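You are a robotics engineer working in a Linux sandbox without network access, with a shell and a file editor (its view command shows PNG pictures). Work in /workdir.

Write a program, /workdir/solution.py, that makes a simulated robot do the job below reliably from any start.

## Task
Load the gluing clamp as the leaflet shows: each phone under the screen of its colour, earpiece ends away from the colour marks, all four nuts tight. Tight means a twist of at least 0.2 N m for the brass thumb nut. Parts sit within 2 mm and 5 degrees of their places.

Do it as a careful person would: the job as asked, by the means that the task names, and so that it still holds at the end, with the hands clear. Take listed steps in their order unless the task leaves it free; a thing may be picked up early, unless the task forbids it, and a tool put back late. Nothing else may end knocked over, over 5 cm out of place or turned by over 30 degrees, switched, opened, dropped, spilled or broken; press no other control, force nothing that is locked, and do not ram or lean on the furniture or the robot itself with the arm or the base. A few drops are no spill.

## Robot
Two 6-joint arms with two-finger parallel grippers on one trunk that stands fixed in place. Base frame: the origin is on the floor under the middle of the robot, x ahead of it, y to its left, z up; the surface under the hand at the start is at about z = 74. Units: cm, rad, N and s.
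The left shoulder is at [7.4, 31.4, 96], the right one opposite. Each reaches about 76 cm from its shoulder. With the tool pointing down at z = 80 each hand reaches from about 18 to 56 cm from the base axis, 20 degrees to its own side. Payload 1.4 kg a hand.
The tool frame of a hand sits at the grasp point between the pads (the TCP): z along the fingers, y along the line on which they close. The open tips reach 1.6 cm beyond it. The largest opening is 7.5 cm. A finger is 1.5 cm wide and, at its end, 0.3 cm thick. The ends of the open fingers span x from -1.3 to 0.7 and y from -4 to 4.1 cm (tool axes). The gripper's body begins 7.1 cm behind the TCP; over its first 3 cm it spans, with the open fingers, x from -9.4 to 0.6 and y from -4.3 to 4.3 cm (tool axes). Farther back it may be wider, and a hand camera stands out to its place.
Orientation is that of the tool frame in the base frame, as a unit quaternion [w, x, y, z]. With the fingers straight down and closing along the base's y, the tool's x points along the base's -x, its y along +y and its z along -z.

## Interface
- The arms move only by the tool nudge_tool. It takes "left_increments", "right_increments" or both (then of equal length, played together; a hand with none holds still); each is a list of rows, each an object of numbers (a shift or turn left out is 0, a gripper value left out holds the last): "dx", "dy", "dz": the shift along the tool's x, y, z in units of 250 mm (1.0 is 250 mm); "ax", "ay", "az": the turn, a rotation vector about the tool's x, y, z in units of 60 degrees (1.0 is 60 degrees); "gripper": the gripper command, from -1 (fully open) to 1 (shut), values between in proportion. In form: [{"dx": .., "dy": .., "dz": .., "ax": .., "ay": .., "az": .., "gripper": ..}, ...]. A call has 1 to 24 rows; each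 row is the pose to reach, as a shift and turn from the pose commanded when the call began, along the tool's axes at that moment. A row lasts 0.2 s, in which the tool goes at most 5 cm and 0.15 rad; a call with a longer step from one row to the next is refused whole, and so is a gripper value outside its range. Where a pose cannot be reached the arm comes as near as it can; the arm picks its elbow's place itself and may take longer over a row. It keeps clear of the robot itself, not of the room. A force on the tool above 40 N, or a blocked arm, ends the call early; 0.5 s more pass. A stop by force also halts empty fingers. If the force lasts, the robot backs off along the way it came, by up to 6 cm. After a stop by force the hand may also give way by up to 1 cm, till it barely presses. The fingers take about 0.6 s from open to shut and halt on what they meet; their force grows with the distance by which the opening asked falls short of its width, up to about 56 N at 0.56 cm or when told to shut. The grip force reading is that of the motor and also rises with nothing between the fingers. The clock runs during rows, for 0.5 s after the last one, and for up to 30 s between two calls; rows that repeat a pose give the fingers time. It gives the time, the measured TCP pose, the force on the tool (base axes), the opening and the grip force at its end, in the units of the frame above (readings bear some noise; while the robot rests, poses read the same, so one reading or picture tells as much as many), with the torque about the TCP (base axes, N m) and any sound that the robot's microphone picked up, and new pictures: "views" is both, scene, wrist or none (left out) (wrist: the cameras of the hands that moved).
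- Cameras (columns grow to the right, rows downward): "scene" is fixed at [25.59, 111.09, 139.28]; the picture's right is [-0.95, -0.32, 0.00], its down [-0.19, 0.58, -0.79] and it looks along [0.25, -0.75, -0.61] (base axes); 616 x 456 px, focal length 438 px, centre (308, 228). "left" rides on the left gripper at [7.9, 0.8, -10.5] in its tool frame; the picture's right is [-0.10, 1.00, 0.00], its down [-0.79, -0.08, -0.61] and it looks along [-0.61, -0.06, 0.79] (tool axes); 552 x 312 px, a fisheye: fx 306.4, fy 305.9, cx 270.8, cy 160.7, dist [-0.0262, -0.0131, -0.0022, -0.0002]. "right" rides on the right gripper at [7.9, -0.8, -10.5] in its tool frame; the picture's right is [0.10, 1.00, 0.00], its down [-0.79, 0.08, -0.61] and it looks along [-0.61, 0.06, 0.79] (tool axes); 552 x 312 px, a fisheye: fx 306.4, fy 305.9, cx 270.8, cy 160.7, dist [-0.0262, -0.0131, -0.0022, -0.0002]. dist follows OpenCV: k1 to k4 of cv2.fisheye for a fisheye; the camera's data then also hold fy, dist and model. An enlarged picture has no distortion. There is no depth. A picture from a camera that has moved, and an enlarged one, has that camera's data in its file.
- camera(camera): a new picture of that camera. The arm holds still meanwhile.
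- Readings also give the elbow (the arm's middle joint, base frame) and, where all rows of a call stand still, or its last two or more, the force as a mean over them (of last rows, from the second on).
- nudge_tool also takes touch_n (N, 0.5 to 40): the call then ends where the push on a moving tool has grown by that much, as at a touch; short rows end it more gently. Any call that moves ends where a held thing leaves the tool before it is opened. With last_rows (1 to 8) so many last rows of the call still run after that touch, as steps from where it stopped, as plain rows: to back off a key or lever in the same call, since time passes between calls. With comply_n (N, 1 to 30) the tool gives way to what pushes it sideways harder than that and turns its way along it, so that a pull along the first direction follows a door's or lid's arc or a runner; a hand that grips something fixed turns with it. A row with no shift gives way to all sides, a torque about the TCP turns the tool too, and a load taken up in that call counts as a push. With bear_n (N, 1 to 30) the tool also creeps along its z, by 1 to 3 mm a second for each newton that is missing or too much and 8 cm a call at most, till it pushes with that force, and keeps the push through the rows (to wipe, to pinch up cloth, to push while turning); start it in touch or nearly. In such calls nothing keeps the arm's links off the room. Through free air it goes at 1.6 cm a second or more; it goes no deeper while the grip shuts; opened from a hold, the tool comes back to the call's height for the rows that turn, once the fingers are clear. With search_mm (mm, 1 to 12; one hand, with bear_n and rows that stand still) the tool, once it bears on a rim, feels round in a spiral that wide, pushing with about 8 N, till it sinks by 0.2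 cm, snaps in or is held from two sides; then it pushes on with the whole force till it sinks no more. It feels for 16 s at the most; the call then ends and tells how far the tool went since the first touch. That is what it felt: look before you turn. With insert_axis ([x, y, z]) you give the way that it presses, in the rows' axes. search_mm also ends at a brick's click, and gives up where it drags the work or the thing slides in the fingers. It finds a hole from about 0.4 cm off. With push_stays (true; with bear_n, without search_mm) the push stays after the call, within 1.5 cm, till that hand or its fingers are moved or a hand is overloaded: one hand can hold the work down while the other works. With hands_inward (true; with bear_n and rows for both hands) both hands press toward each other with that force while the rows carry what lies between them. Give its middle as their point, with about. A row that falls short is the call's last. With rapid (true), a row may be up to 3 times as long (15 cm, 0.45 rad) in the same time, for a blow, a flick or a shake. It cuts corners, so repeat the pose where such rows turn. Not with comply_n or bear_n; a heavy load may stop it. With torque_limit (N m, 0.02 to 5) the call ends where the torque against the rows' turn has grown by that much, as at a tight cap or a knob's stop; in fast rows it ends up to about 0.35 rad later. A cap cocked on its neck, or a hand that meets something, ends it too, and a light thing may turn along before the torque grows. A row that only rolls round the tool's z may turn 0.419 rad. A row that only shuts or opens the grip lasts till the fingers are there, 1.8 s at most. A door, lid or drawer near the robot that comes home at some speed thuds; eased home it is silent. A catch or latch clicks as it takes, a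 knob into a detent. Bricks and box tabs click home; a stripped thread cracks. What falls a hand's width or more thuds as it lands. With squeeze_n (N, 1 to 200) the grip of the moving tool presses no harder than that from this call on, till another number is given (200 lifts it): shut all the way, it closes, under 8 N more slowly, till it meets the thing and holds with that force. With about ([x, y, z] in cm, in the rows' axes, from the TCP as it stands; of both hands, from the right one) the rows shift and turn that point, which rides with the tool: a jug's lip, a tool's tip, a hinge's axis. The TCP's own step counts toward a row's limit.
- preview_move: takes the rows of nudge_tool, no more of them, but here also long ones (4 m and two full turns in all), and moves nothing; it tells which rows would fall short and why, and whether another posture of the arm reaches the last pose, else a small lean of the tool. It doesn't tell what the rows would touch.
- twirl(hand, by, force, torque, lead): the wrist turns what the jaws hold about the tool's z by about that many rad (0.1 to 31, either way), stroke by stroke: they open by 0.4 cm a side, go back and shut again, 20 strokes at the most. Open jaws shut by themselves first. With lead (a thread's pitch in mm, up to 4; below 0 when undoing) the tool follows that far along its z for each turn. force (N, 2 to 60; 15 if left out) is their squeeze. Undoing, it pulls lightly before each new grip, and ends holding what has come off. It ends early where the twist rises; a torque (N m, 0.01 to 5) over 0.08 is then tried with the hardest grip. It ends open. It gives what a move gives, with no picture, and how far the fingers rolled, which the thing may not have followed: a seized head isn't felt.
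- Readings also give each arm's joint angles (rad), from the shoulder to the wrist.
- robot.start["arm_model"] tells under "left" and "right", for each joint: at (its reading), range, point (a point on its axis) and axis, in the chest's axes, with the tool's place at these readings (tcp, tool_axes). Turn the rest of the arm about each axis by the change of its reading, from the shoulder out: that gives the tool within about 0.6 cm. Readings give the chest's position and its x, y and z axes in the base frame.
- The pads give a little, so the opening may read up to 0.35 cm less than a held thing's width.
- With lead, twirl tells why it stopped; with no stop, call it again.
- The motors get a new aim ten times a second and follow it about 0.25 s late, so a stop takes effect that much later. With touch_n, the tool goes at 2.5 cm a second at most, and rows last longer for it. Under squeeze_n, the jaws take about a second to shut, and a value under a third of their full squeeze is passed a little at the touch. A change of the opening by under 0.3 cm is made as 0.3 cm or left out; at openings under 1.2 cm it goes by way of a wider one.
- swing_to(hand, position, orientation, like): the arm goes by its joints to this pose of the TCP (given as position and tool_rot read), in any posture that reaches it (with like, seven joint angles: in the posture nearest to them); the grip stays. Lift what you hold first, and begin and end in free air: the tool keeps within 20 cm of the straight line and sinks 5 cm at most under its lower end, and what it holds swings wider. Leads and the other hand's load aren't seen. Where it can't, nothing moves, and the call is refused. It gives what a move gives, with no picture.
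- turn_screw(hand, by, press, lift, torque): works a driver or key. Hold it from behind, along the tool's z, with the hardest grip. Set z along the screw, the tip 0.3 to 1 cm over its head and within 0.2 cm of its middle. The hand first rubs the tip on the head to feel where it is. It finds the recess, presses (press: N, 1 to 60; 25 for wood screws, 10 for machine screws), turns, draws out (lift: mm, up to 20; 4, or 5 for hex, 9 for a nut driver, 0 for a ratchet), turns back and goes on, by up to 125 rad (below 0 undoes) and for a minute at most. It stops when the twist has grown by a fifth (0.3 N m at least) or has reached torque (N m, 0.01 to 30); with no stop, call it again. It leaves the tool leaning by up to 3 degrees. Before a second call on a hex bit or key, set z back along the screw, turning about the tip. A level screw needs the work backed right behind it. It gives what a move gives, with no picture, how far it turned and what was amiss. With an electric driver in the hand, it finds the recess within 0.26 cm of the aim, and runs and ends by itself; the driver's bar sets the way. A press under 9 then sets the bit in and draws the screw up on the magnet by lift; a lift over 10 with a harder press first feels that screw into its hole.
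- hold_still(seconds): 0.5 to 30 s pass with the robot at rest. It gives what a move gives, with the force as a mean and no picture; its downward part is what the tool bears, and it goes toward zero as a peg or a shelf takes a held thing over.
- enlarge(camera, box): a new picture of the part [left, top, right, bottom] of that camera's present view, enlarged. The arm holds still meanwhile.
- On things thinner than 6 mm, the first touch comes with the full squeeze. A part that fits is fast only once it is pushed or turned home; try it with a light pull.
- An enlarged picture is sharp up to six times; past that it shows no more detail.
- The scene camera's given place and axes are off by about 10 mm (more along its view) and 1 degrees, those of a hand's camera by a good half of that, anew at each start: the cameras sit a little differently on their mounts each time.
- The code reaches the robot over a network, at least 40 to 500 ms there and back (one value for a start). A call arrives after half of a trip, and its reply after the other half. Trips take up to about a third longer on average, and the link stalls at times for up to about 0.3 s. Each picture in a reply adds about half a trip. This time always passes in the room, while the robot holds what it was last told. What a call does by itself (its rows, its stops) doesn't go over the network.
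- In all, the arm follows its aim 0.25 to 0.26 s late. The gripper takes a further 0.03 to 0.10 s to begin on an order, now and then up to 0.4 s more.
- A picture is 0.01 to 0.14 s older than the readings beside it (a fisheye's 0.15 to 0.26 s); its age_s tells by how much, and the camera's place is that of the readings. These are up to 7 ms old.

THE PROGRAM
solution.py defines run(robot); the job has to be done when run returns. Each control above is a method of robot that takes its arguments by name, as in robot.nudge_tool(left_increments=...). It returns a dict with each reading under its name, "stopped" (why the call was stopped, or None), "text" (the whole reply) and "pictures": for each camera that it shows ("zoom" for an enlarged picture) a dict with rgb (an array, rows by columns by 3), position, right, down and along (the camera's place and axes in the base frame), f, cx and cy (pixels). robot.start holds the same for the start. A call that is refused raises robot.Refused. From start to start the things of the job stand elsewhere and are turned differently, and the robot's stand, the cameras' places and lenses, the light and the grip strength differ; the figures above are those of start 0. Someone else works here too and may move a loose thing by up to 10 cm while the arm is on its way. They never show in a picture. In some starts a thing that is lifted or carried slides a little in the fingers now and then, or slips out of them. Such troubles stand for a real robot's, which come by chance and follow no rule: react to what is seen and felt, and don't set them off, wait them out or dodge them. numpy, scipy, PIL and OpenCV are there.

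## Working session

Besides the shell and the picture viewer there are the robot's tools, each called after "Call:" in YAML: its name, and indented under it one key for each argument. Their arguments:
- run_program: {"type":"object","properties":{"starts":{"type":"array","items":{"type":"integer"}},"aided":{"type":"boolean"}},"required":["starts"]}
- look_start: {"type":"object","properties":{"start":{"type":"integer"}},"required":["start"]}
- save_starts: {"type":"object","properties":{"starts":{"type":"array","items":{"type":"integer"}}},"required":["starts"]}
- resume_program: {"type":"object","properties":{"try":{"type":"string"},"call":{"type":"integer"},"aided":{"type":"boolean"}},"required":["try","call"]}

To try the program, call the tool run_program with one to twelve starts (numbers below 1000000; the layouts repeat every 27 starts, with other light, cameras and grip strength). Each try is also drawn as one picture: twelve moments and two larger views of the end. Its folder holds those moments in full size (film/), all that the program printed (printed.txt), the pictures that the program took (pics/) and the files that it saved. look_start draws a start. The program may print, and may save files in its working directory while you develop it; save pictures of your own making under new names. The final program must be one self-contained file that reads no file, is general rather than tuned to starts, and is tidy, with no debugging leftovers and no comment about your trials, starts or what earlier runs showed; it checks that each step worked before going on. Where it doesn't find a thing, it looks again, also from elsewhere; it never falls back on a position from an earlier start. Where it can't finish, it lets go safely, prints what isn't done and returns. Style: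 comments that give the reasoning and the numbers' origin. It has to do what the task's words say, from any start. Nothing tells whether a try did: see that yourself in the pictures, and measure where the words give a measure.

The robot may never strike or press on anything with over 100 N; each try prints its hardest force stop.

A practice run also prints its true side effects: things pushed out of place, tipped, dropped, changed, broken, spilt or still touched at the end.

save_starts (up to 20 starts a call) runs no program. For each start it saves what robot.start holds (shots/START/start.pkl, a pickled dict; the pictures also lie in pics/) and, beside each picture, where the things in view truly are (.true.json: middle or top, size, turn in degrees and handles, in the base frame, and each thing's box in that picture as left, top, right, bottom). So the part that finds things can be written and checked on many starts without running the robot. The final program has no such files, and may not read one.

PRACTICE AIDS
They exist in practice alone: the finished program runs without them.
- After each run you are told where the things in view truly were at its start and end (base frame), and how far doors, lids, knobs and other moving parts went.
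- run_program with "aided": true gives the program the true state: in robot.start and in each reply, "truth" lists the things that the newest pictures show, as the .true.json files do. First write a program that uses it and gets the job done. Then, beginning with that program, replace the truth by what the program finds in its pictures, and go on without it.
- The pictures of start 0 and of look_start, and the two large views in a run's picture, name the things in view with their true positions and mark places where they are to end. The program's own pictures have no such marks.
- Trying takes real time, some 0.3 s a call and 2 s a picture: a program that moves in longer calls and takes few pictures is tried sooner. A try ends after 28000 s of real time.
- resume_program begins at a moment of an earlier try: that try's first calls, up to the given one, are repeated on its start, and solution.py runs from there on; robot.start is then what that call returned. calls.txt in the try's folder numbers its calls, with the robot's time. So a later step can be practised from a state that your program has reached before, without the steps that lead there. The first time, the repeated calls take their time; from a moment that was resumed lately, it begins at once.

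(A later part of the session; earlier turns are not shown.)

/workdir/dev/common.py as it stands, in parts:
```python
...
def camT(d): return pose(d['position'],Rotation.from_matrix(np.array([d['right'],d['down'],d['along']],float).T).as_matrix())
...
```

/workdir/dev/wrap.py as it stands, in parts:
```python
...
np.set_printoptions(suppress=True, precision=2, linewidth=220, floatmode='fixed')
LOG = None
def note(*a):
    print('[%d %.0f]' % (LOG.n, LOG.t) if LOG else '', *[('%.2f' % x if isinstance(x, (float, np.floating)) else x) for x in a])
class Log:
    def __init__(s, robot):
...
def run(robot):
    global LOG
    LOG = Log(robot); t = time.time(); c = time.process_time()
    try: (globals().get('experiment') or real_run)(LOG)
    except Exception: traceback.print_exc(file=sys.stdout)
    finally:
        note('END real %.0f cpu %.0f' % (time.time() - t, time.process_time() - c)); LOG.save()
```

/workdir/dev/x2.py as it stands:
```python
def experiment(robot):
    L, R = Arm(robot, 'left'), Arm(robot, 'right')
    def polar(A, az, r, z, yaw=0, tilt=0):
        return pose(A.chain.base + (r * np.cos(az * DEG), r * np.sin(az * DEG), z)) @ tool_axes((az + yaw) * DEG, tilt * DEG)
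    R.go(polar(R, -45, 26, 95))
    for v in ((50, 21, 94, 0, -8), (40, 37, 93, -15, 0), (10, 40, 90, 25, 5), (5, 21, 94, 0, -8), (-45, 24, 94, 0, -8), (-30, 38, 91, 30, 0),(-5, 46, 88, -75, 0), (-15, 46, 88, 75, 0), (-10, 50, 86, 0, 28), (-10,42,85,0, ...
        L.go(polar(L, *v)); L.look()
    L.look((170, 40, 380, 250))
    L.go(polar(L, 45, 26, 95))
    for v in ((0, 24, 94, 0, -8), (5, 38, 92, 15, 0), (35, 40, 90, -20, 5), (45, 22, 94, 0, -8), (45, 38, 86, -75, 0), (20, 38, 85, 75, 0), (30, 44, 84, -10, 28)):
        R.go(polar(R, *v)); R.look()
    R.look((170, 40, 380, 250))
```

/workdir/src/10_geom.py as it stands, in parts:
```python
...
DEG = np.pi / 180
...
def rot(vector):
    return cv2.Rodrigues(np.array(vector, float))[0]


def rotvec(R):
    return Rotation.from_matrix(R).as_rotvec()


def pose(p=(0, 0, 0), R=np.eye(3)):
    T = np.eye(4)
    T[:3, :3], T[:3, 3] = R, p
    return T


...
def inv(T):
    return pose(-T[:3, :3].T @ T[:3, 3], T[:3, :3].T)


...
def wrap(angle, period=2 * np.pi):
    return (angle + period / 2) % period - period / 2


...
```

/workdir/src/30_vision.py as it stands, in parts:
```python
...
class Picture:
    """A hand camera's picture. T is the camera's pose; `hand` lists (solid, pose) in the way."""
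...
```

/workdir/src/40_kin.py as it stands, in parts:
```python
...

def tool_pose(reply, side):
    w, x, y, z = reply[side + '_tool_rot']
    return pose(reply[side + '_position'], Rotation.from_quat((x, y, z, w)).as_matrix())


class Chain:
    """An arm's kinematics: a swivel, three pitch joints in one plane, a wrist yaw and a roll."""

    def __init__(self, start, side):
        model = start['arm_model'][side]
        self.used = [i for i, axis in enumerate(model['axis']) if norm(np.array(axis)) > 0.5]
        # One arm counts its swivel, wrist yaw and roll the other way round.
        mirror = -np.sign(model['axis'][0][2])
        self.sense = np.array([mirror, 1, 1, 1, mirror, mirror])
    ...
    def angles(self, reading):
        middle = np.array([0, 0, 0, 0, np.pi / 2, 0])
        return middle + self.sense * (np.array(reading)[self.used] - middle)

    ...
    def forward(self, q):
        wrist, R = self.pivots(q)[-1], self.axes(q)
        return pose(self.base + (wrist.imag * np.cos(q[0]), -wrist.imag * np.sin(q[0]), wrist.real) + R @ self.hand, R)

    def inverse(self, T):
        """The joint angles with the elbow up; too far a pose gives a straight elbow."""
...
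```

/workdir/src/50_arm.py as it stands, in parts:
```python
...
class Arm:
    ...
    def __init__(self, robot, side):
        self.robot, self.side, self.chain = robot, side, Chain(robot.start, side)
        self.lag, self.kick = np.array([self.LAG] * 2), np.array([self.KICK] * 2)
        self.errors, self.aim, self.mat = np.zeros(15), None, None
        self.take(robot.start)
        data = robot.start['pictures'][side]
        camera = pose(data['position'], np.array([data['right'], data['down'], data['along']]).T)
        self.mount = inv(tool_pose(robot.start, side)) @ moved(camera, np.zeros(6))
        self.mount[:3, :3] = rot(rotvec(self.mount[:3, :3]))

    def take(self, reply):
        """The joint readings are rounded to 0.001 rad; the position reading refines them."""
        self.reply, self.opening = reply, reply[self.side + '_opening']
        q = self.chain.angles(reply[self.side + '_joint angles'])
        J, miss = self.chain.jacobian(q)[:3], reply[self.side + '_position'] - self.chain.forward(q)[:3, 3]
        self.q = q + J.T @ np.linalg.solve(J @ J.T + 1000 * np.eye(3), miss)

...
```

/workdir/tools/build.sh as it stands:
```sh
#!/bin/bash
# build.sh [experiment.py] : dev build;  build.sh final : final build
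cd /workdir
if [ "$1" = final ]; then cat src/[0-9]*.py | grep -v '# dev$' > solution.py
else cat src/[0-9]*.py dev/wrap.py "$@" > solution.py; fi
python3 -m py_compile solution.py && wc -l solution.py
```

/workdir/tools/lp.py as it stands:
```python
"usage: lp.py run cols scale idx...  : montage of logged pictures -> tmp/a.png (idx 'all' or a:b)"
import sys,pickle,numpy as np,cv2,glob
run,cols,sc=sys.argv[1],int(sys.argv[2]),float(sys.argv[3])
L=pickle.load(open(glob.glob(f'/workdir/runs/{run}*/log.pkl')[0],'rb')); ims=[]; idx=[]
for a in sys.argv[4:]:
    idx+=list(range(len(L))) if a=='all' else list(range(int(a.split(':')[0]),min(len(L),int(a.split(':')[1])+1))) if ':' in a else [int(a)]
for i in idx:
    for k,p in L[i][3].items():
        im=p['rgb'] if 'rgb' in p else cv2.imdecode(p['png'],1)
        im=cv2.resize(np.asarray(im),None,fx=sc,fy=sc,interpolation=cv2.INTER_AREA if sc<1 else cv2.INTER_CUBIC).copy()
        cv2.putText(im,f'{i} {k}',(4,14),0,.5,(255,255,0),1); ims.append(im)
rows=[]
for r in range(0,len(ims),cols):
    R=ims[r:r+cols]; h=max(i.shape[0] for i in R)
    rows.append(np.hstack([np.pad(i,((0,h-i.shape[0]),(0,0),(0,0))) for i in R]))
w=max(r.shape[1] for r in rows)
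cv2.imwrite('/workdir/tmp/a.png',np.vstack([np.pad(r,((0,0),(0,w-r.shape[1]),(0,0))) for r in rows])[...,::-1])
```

Call:
run_program:
  starts: [1,3,12,11]

```text
start 1: the program ran to its end; ended at 11 s after 5 calls; force stops 0; side effects: none; picture: runs/011_start1/film.png
truly, at the start (base frame, cm): gluing clamp bed middle [46.7, 15.0, 77.6], turned -90.0 degrees; open white phone middle [32.1, 45.0, 74.8], turned -90.0 degrees; white replacement screen middle [32.1, -6.0, 75.4], turned -90.0 degrees; orange foam pad middle [48.3, 60.5, 74.8], turned 34.0 degrees; black platen middle [48.3, -6.0, 74.8], turned -90.0 degrees; open gold phone middle [32.1, 36.0, 74.8], turned -90.0 degrees; gold replacement screen middle [32.1, -24.0, 75.4], turned -90.0 degrees; orange foam pad middle [53.1, 49.2, 74.8], turned -81.0 degrees; black platen middle [46.1, -17.8, 74.8], turned 104.0 degrees; open blue phone middle [31.4, 57.3, 74.8], turned 46.0 degrees; blue replacement screen middle [32.1, -15.0, 75.4], turned -90.0 degrees; orange foam pad middle [47.9, 39.7, 74.8], turned -67.0 degrees; black platen middle [49.2, -30.6, 74.8], turned -120.0 degrees; red clamp bar middle [34.5, 15.0, 74.9], turned -90.0 degrees; red clamp bar middle [29.9, 15.0, 74.9], turned -90.0 degrees; brass thumb nut middle [22.2, 21.6, 74.7], turned -7.0 degrees
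truly, at the end (base frame, cm): gluing clamp bed middle [46.7, 15.0, 77.6], turned -90.0 degrees; open white phone middle [32.1, 45.0, 74.8], turned -90.0 degrees; white replacement screen middle [32.1, -6.0, 75.4], turned -90.0 degrees; orange foam pad middle [48.3, 60.5, 74.8], turned 34.0 degrees; black platen middle [48.3, -6.0, 74.8], turned -90.0 degrees; open gold phone middle [32.1, 36.0, 74.8], turned -90.0 degrees; gold replacement screen middle [32.1, -24.0, 75.4], turned -90.0 degrees; orange foam pad middle [53.1, 49.2, 74.8], turned -81.0 degrees; black platen middle [46.1, -17.8, 74.8], turned 104.0 degrees; open blue phone middle [31.4, 57.3, 74.8], turned 46.0 degrees; blue replacement screen middle [32.1, -15.0, 75.4], turned -90.0 degrees; orange foam pad middle [47.9, 39.7, 74.8], turned -67.0 degrees; black platen middle [49.2, -30.6, 74.8], turned -120.0 degrees; red clamp bar middle [34.5, 15.0, 74.9], turned -90.0 degrees; red clamp bar middle [29.9, 15.0, 74.9], turned -90.0 degrees; brass thumb nut middle [22.2, 21.6, 74.7], turned -7.0 degrees
[2 5] go right [0.79 0.13 1.81 1.21 1.57 0.00] by [ 77.32 -10.15  15.11  -4.92  -0.91  31.40] miss [-0.05  0.68  0.22  0.15 -0.17  0.11] [-0.15  0.10 -0.35]
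[4 11] go left [-0.87  0.08  1.94  1.27  1.57 -0.00] by [-78.59  -7.46  22.08  -6.51  -0.52 -28.02] miss [ 0.39  0.64  0.04 -0.08  0.40  0.17] [ 0.02 -0.03 -0.23]
Traceback (most recent call last):
  File "solution.py", line 801, in run
    try: (globals().get('experiment') or real_run)(LOG)
         ~~~~~~~~~~~~~~~~~~~~~~~~~~~~~~~~~~~~~~~~~^^^^^
  File "solution.py", line 811, in experiment
    L.go(polar(L, *v)); L.look()
                        ~~~~~~^^
  File "solution.py", line 759, in look
    self.take(reply)
    ~~~~~~~~~^^^^^^^
  File "solution.py", line 641, in take
    self.reply, self.opening = reply, reply[self.side + '_opening']
                                      ~~~~~^^^^^^^^^^^^^^^^^^^^^^^^
KeyError: 'left_opening'
[5 11] END real 8 cpu 0

start 3: the program ran to its end; ended at 9 s after 5 calls; force stops 0; side effects: none; picture: runs/011_start3/film.png
truly, at the start (base frame, cm): gluing clamp bed middle [51.7, 20.0, 77.6], turned -90.0 degrees; open white phone middle [37.1, 50.0, 74.8], turned -90.0 degrees; white replacement screen middle [37.1, -1.0, 75.4], turned -90.0 degrees; orange foam pad middle [53.3, 61.9, 74.8], turned 111.0 degrees; black platen middle [47.5, -11.8, 74.8], turned -158.0 degrees; open gold phone middle [37.1, 41.0, 74.8], turned -90.0 degrees; gold replacement screen middle [37.1, -19.0, 75.4], turned -90.0 degrees; orange foam pad middle [53.3, 50.0, 74.8], turned -90.0 degrees; black platen middle [60.0, -12.2, 74.8], turned -156.0 degrees; open blue phone middle [31.1, 65.5, 74.8], turned -50.0 degrees; blue replacement screen middle [37.1, -10.0, 75.4], turned -90.0 degrees; orange foam pad middle [53.3, 41.0, 74.8], turned -90.0 degrees; black platen middle [53.4, -26.1, 74.7], turned 179.0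 degrees; red clamp bar middle [39.5, 20.0, 74.9], turned -90.0 degrees; red clamp bar middle [34.9, 20.0, 74.9], turned -90.0 degrees; brass thumb nut middle [27.0, 28.5, 75.0], turned 84.0 degrees
truly, at the end (base frame, cm): gluing clamp bed middle [51.7, 20.0, 77.6], turned -90.0 degrees; open white phone middle [37.1, 50.0, 74.8], turned -90.0 degrees; white replacement screen middle [37.1, -1.0, 75.4], turned -90.0 degrees; orange foam pad middle [53.3, 61.9, 74.8], turned 111.0 degrees; black platen middle [47.5, -11.8, 74.8], turned -158.0 degrees; open gold phone middle [37.1, 41.0, 74.8], turned -90.0 degrees; gold replacement screen middle [37.1, -19.0, 75.4], turned -90.0 degrees; orange foam pad middle [53.3, 50.0, 74.8], turned -90.0 degrees; black platen middle [60.0, -12.2, 74.8], turned -156.0 degrees; open blue phone middle [31.1, 65.5, 74.8], turned -50.0 degrees; blue replacement screen middle [37.1, -10.0, 75.4], turned -90.0 degrees; orange foam pad middle [53.3, 41.0, 74.8], turned -90.0 degrees; black platen middle [53.4, -26.1, 74.7], turned 179.0 degrees; red clamp bar middle [39.5, 20.0, 74.9], turned -90.0 degrees; red clamp bar middle [34.9, 20.0, 74.9], turned -90.0 degrees; brass thumb nut middle [27.0, 28.5, 75.0], turned 84.0 degrees
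[2 4] go right [ 0.79  0.13  1.81  1.21  1.57 -0.00] by [ 18.26   1.43   5.93  -8.03   0.95 -25.79] miss [ 0.10  0.84  0.20  0.03 -0.02  0.40] [-0.15  0.03 -0.42]
[4 8] go left [-0.87  0.08  1.94  1.27  1.57  0.00] by [-10.42  -0.73  20.33 -12.02  -0.81  38.79] miss [ 0.11 -0.48  0.35 -0.07  0.17  0.00] [-0.09 -0.09  0.04]
Traceback (most recent call last):
  File "solution.py", line 801, in run
    try: (globals().get('experiment') or real_run)(LOG)
         ~~~~~~~~~~~~~~~~~~~~~~~~~~~~~~~~~~~~~~~~~^^^^^
  File "solution.py", line 811, in experiment
    L.go(polar(L, *v)); L.look()
                        ~~~~~~^^
  File "solution.py", line 759, in look
    self.take(reply)
    ~~~~~~~~~^^^^^^^
  File "solution.py", line 641, in take
    self.reply, self.opening = reply, reply[self.side + '_opening']
                                      ~~~~~^^^^^^^^^^^^^^^^^^^^^^^^
KeyError: 'left_opening'
[5 8] END real 6 cpu 0

start 12: the program ran to its end; ended at 10 s after 5 calls; force stops 0; side effects: none; picture: runs/011_start12/film.png
truly, at the start (base frame, cm): gluing clamp bed middle [61.7, 15.0, 77.6], turned -90.0 degrees; open white phone middle [47.1, 45.0, 74.8], turned -90.0 degrees; white replacement screen middle [47.1, -6.0, 75.4], turned -90.0 degrees; orange foam pad middle [65.8, 59.9, 74.8], turned -131.0 degrees; black platen middle [63.3, -6.0, 74.8], turned -90.0 degrees; open gold phone middle [47.1, 36.0, 74.8], turned -90.0 degrees; gold replacement screen middle [47.1, -24.0, 75.4], turned -90.0 degrees; orange foam pad middle [63.3, 45.0, 74.8], turned -90.0 degrees; black platen middle [66.1, -14.4, 74.8], turned 94.0 degrees; open blue phone middle [47.1, 58.2, 74.8], turned 4.0 degrees; blue replacement screen middle [47.1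, -15.0, 75.4], turned -90.0 degrees; orange foam pad middle [63.3, 36.0, 74.8], turned -90.0 degrees; black platen middle [54.4, -31.9, 74.7], turned -75.0 degrees; red clamp bar middle [49.5, 15.0, 74.9], turned -90.0 degrees; red clamp bar middle [44.9, 15.0, 74.9], turned -90.0 degrees; brass thumb nut middle [38.2, 28.2, 75.1], turned -99.0 degrees
truly, at the end (base frame, cm): gluing clamp bed middle [61.7, 15.0, 77.6], turned -90.0 degrees; open white phone middle [47.1, 45.0, 74.8], turned -90.0 degrees; white replacement screen middle [47.1, -6.0, 75.4], turned -90.0 degrees; orange foam pad middle [65.8, 59.9, 74.8], turned -131.0 degrees; black platen middle [63.3, -6.0, 74.8], turned -90.0 degrees; open gold phone middle [47.1, 36.0, 74.8], turned -90.0 degrees; gold replacement screen middle [47.1, -24.0, 75.4], turned -90.0 degrees; orange foam pad middle [63.3, 45.0, 74.8], turned -90.0 degrees; black platen middle [66.1, -14.4, 74.8], turned 94.0 degrees; open blue phone middle [47.1, 58.2, 74.8], turned 4.0 degrees; blue replacement screen middle [47.1, -15.0, 75.4], turned -90.0 degrees; orange foam pad middle [63.3, 36.0, 74.8], turned -90.0 degrees; black platen middle [54.4, -31.9, 74.7], turned -75.0 degrees; red clamp bar middle [49.5, 15.0, 74.9], turned -90.0 degrees; red clamp bar middle [44.9, 15.0, 74.9], turned -90.0 degrees; brass thumb nut middle [38.2, 28.2, 75.1], turned -99.0 degrees
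[2 5] go right [0.79 0.13 1.81 1.21 1.57 0.00] by [ 71.20  -0.34  14.62 -14.04  -0.80  25.38] miss [ 0.09  0.55 -0.04  0.05 -0.58 -0.00] [-0.16 -0.14 -0.21]
[4 9] go left [-0.87  0.08  1.94  1.26  1.57  0.00] by [-18.30  -0.75  11.68  -3.20  -0.71  30.89] miss [-0.01 -0.56  0.45 -0.28  0.00  0.12] [-0.05 -0.07  0.02]
Traceback (most recent call last):
  File "solution.py", line 801, in run
    try: (globals().get('experiment') or real_run)(LOG)
         ~~~~~~~~~~~~~~~~~~~~~~~~~~~~~~~~~~~~~~~~~^^^^^
  File "solution.py", line 811, in experiment
    L.go(polar(L, *v)); L.look()
                        ~~~~~~^^
  File "solution.py", line 759, in look
    self.take(reply)
    ~~~~~~~~~^^^^^^^
  File "solution.py", line 641, in take
    self.reply, self.opening = reply, reply[self.side + '_opening']
                                      ~~~~~^^^^^^^^^^^^^^^^^^^^^^^^
KeyError: 'left_opening'
[5 9] END real 7 cpu 0

start 11: the program ran to its end; ended at 12 s after 5 calls; force stops 0; side effects: none; picture: runs/011_start11/film.png
truly, at the start (base frame, cm): gluing clamp bed middle [51.7, 30.0, 77.6], turned -90.0 degrees; open white phone middle [39.3, 61.6, 74.8], turned 101.0 degrees; white replacement screen middle [37.1, 9.0, 75.4], turned -90.0 degrees; orange foam pad middle [47.2, 72.8, 74.8], turned -32.0 degrees; black platen middle [53.3, 9.0, 74.8], turned -90.0 degrees; open gold phone middle [34.8, 53.0, 74.8], turned 93.0 degrees; gold replacement screen middle [37.1, -9.0, 75.4], turned -90.0 degrees; orange foam pad middle [53.3, 60.0, 74.8], turned -90.0 degrees; black platen middle [58.0, 0.3, 74.8], turned -103.0 degrees; open blue phone middle [31.5, 72.4, 74.8], turned 76.0 degrees; blue replacement screen middle [37.1, 0.0,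 75.4], turned -90.0 degrees; orange foam pad middle [53.3, 51.0, 74.8], turned -90.0 degrees; black platen middle [53.8, -18.4, 74.6], turned 82.0 degrees; red clamp bar middle [39.5, 30.0, 74.9], turned -90.0 degrees; red clamp bar middle [34.9, 30.0, 74.9], turned -90.0 degrees; brass thumb nut middle [27.1, 41.0, 74.7], turned 155.0 degrees
truly, at the end (base frame, cm): gluing clamp bed middle [51.7, 30.0, 77.6], turned -90.0 degrees; open white phone middle [39.3, 61.6, 74.8], turned 101.0 degrees; white replacement screen middle [37.1, 9.0, 75.4], turned -90.0 degrees; orange foam pad middle [47.2, 72.8, 74.8], turned -32.0 degrees; black platen middle [53.3, 9.0, 74.8], turned -90.0 degrees; open gold phone middle [34.8, 53.0, 74.8], turned 93.0 degrees; gold replacement screen middle [37.1, -9.0, 75.4], turned -90.0 degrees; orange foam pad middle [53.3, 60.0, 74.8], turned -90.0 degrees; black platen middle [58.0, 0.3, 74.8], turned -103.0 degrees; open blue phone middle [31.5, 72.4, 74.8], turned 76.0 degrees; blue replacement screen middle [37.1, 0.0, 75.4], turned -90.0 degrees; orange foam pad middle [53.3, 51.0, 74.8], turned -90.0 degrees; black platen middle [53.8, -18.4, 74.6], turned 82.0 degrees; red clamp bar middle [39.5, 30.0, 74.9], turned -90.0 degrees; red clamp bar middle [34.9, 30.0, 74.9], turned -90.0 degrees; brass thumb nut middle [27.1, 41.0, 74.7], turned 155.0 degrees
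[2 6] go right [0.79 0.13 1.81 1.21 1.57 0.00] by [ 91.03 -12.77  18.72  -5.63   0.00  44.98] miss [-0.04  0.17  0.39 -0.07 -0.69  0.28] [-0.26 -0.03 -0.21]
[4 11] go left [-0.87  0.08  1.94  1.27  1.57  0.00] by [-59.69  -0.32  11.84  -3.23   0.28  -9.28] miss [ 0.20  0.56  0.33 -0.18  0.71  0.11] [-0.17 -0.01 -0.31]
Traceback (most recent call last):
  File "solution.py", line 801, in run
    try: (globals().get('experiment') or real_run)(LOG)
         ~~~~~~~~~~~~~~~~~~~~~~~~~~~~~~~~~~~~~~~~~^^^^^
  File "solution.py", line 811, in experiment
    L.go(polar(L, *v)); L.look()
                        ~~~~~~^^
  File "solution.py", line 759, in look
    self.take(reply)
    ~~~~~~~~~^^^^^^^
  File "solution.py", line 641, in take
    self.reply, self.opening = reply, reply[self.side + '_opening']
                                      ~~~~~^^^^^^^^^^^^^^^^^^^^^^^^
KeyError: 'left_opening'
[5 11] END real 9 cpu 0
```

```bash
cd /workdir; ls runs; tail -n 3 runs/01[1-4]*/printed.txt
```

```text
001_start0
003_start0
004_start0
005_start0
006_start0
007_start2
008_start2
009_start0
010_start0
011_start1
011_start11
011_start12
011_start3
==> runs/011_start1/printed.txt <==
                                      ~~~~~^^^^^^^^^^^^^^^^^^^^^^^^
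KeyError: 'left_opening'
[5 11] END real 8 cpu 0

==> runs/011_start11/printed.txt <==
                                      ~~~~~^^^^^^^^^^^^^^^^^^^^^^^^
KeyError: 'left_opening'
[5 11] END real 9 cpu 0

==> runs/011_start12/printed.txt <==
                                      ~~~~~^^^^^^^^^^^^^^^^^^^^^^^^
KeyError: 'left_opening'
[5 9] END real 7 cpu 0

==> runs/011_start3/printed.txt <==
                                      ~~~~~^^^^^^^^^^^^^^^^^^^^^^^^
KeyError: 'left_opening'
[5 8] END real 6 cpu 0
```

```bash
cd /workdir; cat > tmp/t.py <<'E'
exec(open('dev/common.py').read())
L=pickle.load(open('runs/011_start1/log.pkl','rb')); print(L[5][2]); st=L[0][2]
for run in ('009_start0',):
    L=pickle.load(open(f'runs/{run}/log.pkl','rb')); st=pickle.load(open('shots/0/start.pkl','rb')); C=Chain(st,'left')
    M=inv(C.forward(C.angles(st['arm_model']['left']['at'])))@camT(st['pictures']['left']); print(M, inv(tool_pose(st,'left'))@camT(st['pictures']['left']))
    D=[]
    for i in range(5,len(L)):
        if 'zoom' in L[i][3]:
            q=C.angles(L[i-1][2]['left_joint angles']); D.append(C.inverse(camT(L[i][3]['zoom'])@inv(M))-q)
    D=np.array(D)/DEG; print(D.mean(0),D.std(0))
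E
python3 tmp/t.py
```

```text
{'stopped': None, 'taken': '', 'real': 1.4802160263061523}
[[ -0.098  -0.787  -0.609   8.041]
 [  0.995  -0.078  -0.059   0.726]
 [ -0.001  -0.612   0.791 -10.445]
 [  0.      0.      0.      1.   ]] [[ -0.098  -0.787  -0.609   8.03 ]
 [  0.995  -0.078  -0.059   0.721]
 [ -0.001  -0.612   0.791 -10.457]
 [  0.      0.      0.      1.   ]]
[ 0.007  0.031 -0.065  0.043 -0.019  0.003] [0.033 0.036 0.059 0.05  0.036 0.035]
```

```bash
cd /workdir; python3 - <<'E'
s=open('/workdir/src/50_arm.py').read()
old=s[s.index("        data = robot.start['pictures'][side]"):s.index("    def take")]
s=s.replace(old,"""        # The mount as the robot takes it to be, and as measured against the fingers.
        self.mount = self.given_mount = inv(self.T) @ camera_pose(robot.start['pictures'][side])

""")
s=s.replace("""        self.take(reply)
        picture = Picture(reply['pictures'][name], mat=self.mat)
""","""        data = reply['pictures'][name]
        self.q = self.chain.inverse(camera_pose(data) @ inv(self.given_mount))
        picture = Picture(data, mat=self.mat)
""")
open('/workdir/src/50_arm.py','w').write(s)
s=open('/workdir/src/40_kin.py').read()
old=s[s.index("def tool_pose"):s.index("class Chain")]
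s=s.replace(old,"""def camera_pose(data):
    return pose(data['position'], rot(rotvec(np.array([data['right'], data['down'], data['along']]).T)))


""")
open('/workdir/src/40_kin.py','w').write(s)
s=open('/workdir/dev/wrap.py').read()
s=s.replace("""    print('[%d %.0f]' % (LOG.n, LOG.t) if LOG else '', *[('%.2f' % x if isinstance(x, (float, np.floating)) else x) for x in a])
""","""    print('[%d %.0f]' % (LOG.n, LOG.t) if LOG else '', *[('%.2f' % x if isinstance(x, (float, np.floating)) else x) for x in a], file=NOTES, flush=True)
""").replace("LOG = None\n","LOG = None\nNOTES = sys.stdout\n").replace("    global LOG\n","    global LOG, NOTES\n    NOTES = open('notes.txt', 'w')\n")
open('/workdir/dev/wrap.py','w').write(s)
E
tools/build.sh dev/x2.py
```

```text
816 solution.py
```

Call:
run_program:
  starts: [1,3,12,11]

```text
start 1: the program ran to its end; ended at 85 s after 42 calls; force stops 0; side effects: none; picture: runs/012_start1/film.png
truly, at the start (base frame, cm): gluing clamp bed middle [46.7, 15.0, 77.6], turned -90.0 degrees; open white phone middle [32.1, 45.0, 74.8], turned -90.0 degrees; white replacement screen middle [32.1, -6.0, 75.4], turned -90.0 degrees; orange foam pad middle [48.3, 60.5, 74.8], turned 34.0 degrees; black platen middle [48.3, -6.0, 74.8], turned -90.0 degrees; open gold phone middle [32.1, 36.0, 74.8], turned -90.0 degrees; gold replacement screen middle [32.1, -24.0, 75.4], turned -90.0 degrees; orange foam pad middle [53.1, 49.2, 74.8], turned -81.0 degrees; black platen middle [46.1, -17.8, 74.8], turned 104.0 degrees; open blue phone middle [31.4, 57.3, 74.8], turned 46.0 degrees; blue replacement screen middle [32.1, -15.0, 75.4], turned -90.0 degrees; orange foam pad middle [47.9, 39.7, 74.8],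 turned -67.0 degrees; black platen middle [49.2, -30.6, 74.8], turned -120.0 degrees; red clamp bar middle [34.5, 15.0, 74.9], turned -90.0 degrees; red clamp bar middle [29.9, 15.0, 74.9], turned -90.0 degrees; brass thumb nut middle [22.2, 21.6, 74.7], turned -7.0 degrees
truly, at the end (base frame, cm): gluing clamp bed middle [46.7, 15.0, 77.6], turned -90.0 degrees; open white phone middle [32.1, 45.0, 74.8], turned -90.0 degrees; white replacement screen middle [32.1, -6.0, 75.4], turned -90.0 degrees; orange foam pad middle [48.3, 60.5, 74.8], turned 34.0 degrees; black platen middle [48.3, -6.0, 74.8], turned -90.0 degrees; open gold phone middle [32.1, 36.0, 74.8], turned -90.0 degrees; gold replacement screen middle [32.1, -24.0, 75.4], turned -90.0 degrees; orange foam pad middle [53.1, 49.2, 74.8], turned -81.0 degrees; black platen middle [46.1, -17.8, 74.8], turned 104.0 degrees; open blue phone middle [31.4, 57.3, 74.8], turned 46.0 degrees; blue replacement screen middle [32.1, -15.0, 75.4], turned -90.0 degrees; orange foam pad middle [47.9, 39.7, 74.8], turned -67.0 degrees; black platen middle [49.2, -30.6, 74.8], turned -120.0 degrees; red clamp bar middle [34.5, 15.0, 74.9], turned -90.0 degrees; red clamp bar middle [29.9, 15.0, 74.9], turned -90.0 degrees; brass thumb nut middle [22.2, 21.6, 74.7], turned -7.0 degrees

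start 3: the program ran to its end; ended at 80 s after 42 calls; force stops 0; side effects: none; picture: runs/012_start3/film.png
truly, at the start (base frame, cm): gluing clamp bed middle [51.7, 20.0, 77.6], turned -90.0 degrees; open white phone middle [37.1, 50.0, 74.8], turned -90.0 degrees; white replacement screen middle [37.1, -1.0, 75.4], turned -90.0 degrees; orange foam pad middle [53.3, 61.9, 74.8], turned 111.0 degrees; black platen middle [47.5, -11.8, 74.8], turned -158.0 degrees; open gold phone middle [37.1, 41.0, 74.8], turned -90.0 degrees; gold replacement screen middle [37.1, -19.0, 75.4], turned -90.0 degrees; orange foam pad middle [53.3, 50.0, 74.8], turned -90.0 degrees; black platen middle [60.0, -12.2, 74.8], turned -156.0 degrees; open blue phone middle [31.1, 65.5, 74.8], turned -50.0 degrees; blue replacement screen middle [37.1, -10.0, 75.4], turned -90.0 degrees; orange foam pad middle [53.3, 41.0, 74.8], turned -90.0 degrees; black platen middle [53.4, -26.1, 74.7], turned 179.0 degrees; red clamp bar middle [39.5, 20.0, 74.9], turned -90.0 degrees; red clamp bar middle [34.9, 20.0, 74.9], turned -90.0 degrees; brass thumb nut middle [27.0, 28.5, 75.0], turned 84.0 degrees
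truly, at the end (base frame, cm): gluing clamp bed middle [51.7, 20.0, 77.6], turned -90.0 degrees; open white phone middle [37.1, 50.0, 74.8], turned -90.0 degrees; white replacement screen middle [37.1, -1.0, 75.4], turned -90.0 degrees; orange foam pad middle [53.3, 61.9, 74.8], turned 111.0 degrees; black platen middle [47.5, -11.8, 74.8], turned -158.0 degrees; open gold phone middle [37.1, 41.0, 74.8], turned -90.0 degrees; gold replacement screen middle [37.1, -19.0, 75.4], turned -90.0 degrees; orange foam pad middle [53.3, 50.0, 74.8], turned -90.0 degrees; black platen middle [60.0, -12.2, 74.8], turned -156.0 degrees; open blue phone middle [31.1, 65.5, 74.8], turned -50.0 degrees; blue replacement screen middle [37.1, -10.0, 75.4], turned -90.0 degrees; orange foam pad middle [53.3, 41.0, 74.8], turned -90.0 degrees; black platen middle [53.4, -26.1, 74.7], turned 179.0 degrees; red clamp bar middle [39.5, 20.0, 74.9], turned -90.0 degrees; red clamp bar middle [34.9, 20.0, 74.9], turned -90.0 degrees; brass thumb nut middle [27.0, 28.5, 75.0], turned 84.0 degrees

start 12: the program ran to its end; ended at 80 s after 42 calls; force stops 0; side effects: none; picture: runs/012_start12/film.png
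truly, at the start (base frame, cm): gluing clamp bed middle [61.7, 15.0, 77.6], turned -90.0 degrees; open white phone middle [47.1, 45.0, 74.8], turned -90.0 degrees; white replacement screen middle [47.1, -6.0, 75.4], turned -90.0 degrees; orange foam pad middle [65.8, 59.9, 74.8], turned -131.0 degrees; black platen middle [63.3, -6.0, 74.8], turned -90.0 degrees; open gold phone middle [47.1, 36.0, 74.8], turned -90.0 degrees; gold replacement screen middle [47.1, -24.0, 75.4], turned -90.0 degrees; orange foam pad middle [63.3, 45.0, 74.8], turned -90.0 degrees; black platen middle [66.1, -14.4, 74.8], turned 94.0 degrees; open blue phone middle [47.1, 58.2, 74.8], turned 4.0 degrees; blue replacement screen middle [47.1, -15.0, 75.4], turned -90.0 degrees; orange foam pad middle [63.3, 36.0, 74.8], turned -90.0 degrees; black platen middle [54.4, -31.9, 74.7], turned -75.0 degrees; red clamp bar middle [49.5, 15.0, 74.9], turned -90.0 degrees; red clamp bar middle [44.9, 15.0, 74.9], turned -90.0 degrees; brass thumb nut middle [38.2, 28.2, 75.1], turned -99.0 degrees
truly, at the end (base frame, cm): gluing clamp bed middle [61.7, 15.0, 77.6], turned -90.0 degrees; open white phone middle [47.1, 45.0, 74.8], turned -90.0 degrees; white replacement screen middle [47.1, -6.0, 75.4], turned -90.0 degrees; orange foam pad middle [65.8, 59.9, 74.8], turned -131.0 degrees; black platen middle [63.3, -6.0, 74.8], turned -90.0 degrees; open gold phone middle [47.1, 36.0, 74.8], turned -90.0 degrees; gold replacement screen middle [47.1, -24.0, 75.4], turned -90.0 degrees; orange foam pad middle [63.3, 45.0, 74.8], turned -90.0 degrees; black platen middle [66.1, -14.4, 74.8], turned 94.0 degrees; open blue phone middle [47.1, 58.2, 74.8], turned 4.0 degrees; blue replacement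 screen middle [47.1, -15.0, 75.4], turned -90.0 degrees; orange foam pad middle [63.3, 36.0, 74.8], turned -90.0 degrees; black platen middle [54.4, -31.9, 74.7], turned -75.0 degrees; red clamp bar middle [49.5, 15.0, 74.9], turned -90.0 degrees; red clamp bar middle [44.9, 15.0, 74.9], turned -90.0 degrees; brass thumb nut middle [38.2, 28.2, 75.1], turned -99.0 degrees

start 11: the program ran to its end; ended at 94 s after 42 calls; force stops 0; side effects: none; picture: runs/012_start11/film.png
truly, at the start (base frame, cm): gluing clamp bed middle [51.7, 30.0, 77.6], turned -90.0 degrees; open white phone middle [39.3, 61.6, 74.8], turned 101.0 degrees; white replacement screen middle [37.1, 9.0, 75.4], turned -90.0 degrees; orange foam pad middle [47.2, 72.8, 74.8], turned -32.0 degrees; black platen middle [53.3, 9.0, 74.8], turned -90.0 degrees; open gold phone middle [34.8, 53.0, 74.8], turned 93.0 degrees; gold replacement screen middle [37.1, -9.0, 75.4], turned -90.0 degrees; orange foam pad middle [53.3, 60.0, 74.8], turned -90.0 degrees; black platen middle [58.0, 0.3, 74.8], turned -103.0 degrees; open blue phone middle [31.5, 72.4, 74.8], turned 76.0 degrees; blue replacement screen middle [37.1, 0.0, 75.4], turned -90.0 degrees; orange foam pad middle [53.3, 51.0, 74.8], turned -90.0 degrees; black platen middle [53.8, -18.4, 74.6], turned 82.0 degrees; red clamp bar middle [39.5, 30.0, 74.9], turned -90.0 degrees; red clamp bar middle [34.9, 30.0, 74.9], turned -90.0 degrees; brass thumb nut middle [27.1, 41.0, 74.7], turned 155.0 degrees
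truly, at the end (base frame, cm): gluing clamp bed middle [51.7, 30.0, 77.6], turned -90.0 degrees; open white phone middle [39.3, 61.6, 74.8], turned 101.0 degrees; white replacement screen middle [37.1, 9.0, 75.4], turned -90.0 degrees; orange foam pad middle [47.2, 72.8, 74.8], turned -32.0 degrees; black platen middle [53.3, 9.0, 74.8], turned -90.0 degrees; open gold phone middle [34.8, 53.0, 74.8], turned 93.0 degrees; gold replacement screen middle [37.1, -9.0, 75.4], turned -90.0 degrees; orange foam pad middle [53.3, 60.0, 74.8], turned -90.0 degrees; black platen middle [58.0, 0.3, 74.8], turned -103.0 degrees; open blue phone middle [31.5, 72.4, 74.8], turned 76.0 degrees; blue replacement screen middle [37.1, 0.0, 75.4], turned -90.0 degrees; orange foam pad middle [53.3, 51.0, 74.8], turned -90.0 degrees; black platen middle [53.8, -18.4, 74.6], turned 82.0 degrees; red clamp bar middle [39.5, 30.0, 74.9], turned -90.0 degrees; red clamp bar middle [34.9, 30.0, 74.9], turned -90.0 degrees; brass thumb nut middle [27.1, 41.0, 74.7], turned 155.0 degrees
```

```bash
cd /workdir; tail -qn 1 runs/012*/notes.txt; python3 tools/lp.py 012_start3 4 .85 1:100
```

```text
[42 84] END real 65 cpu 0
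[42 92] END real 69 cpu 0
[42 80] END real 62 cpu 0
[42 79] END real 61 cpu 0
```

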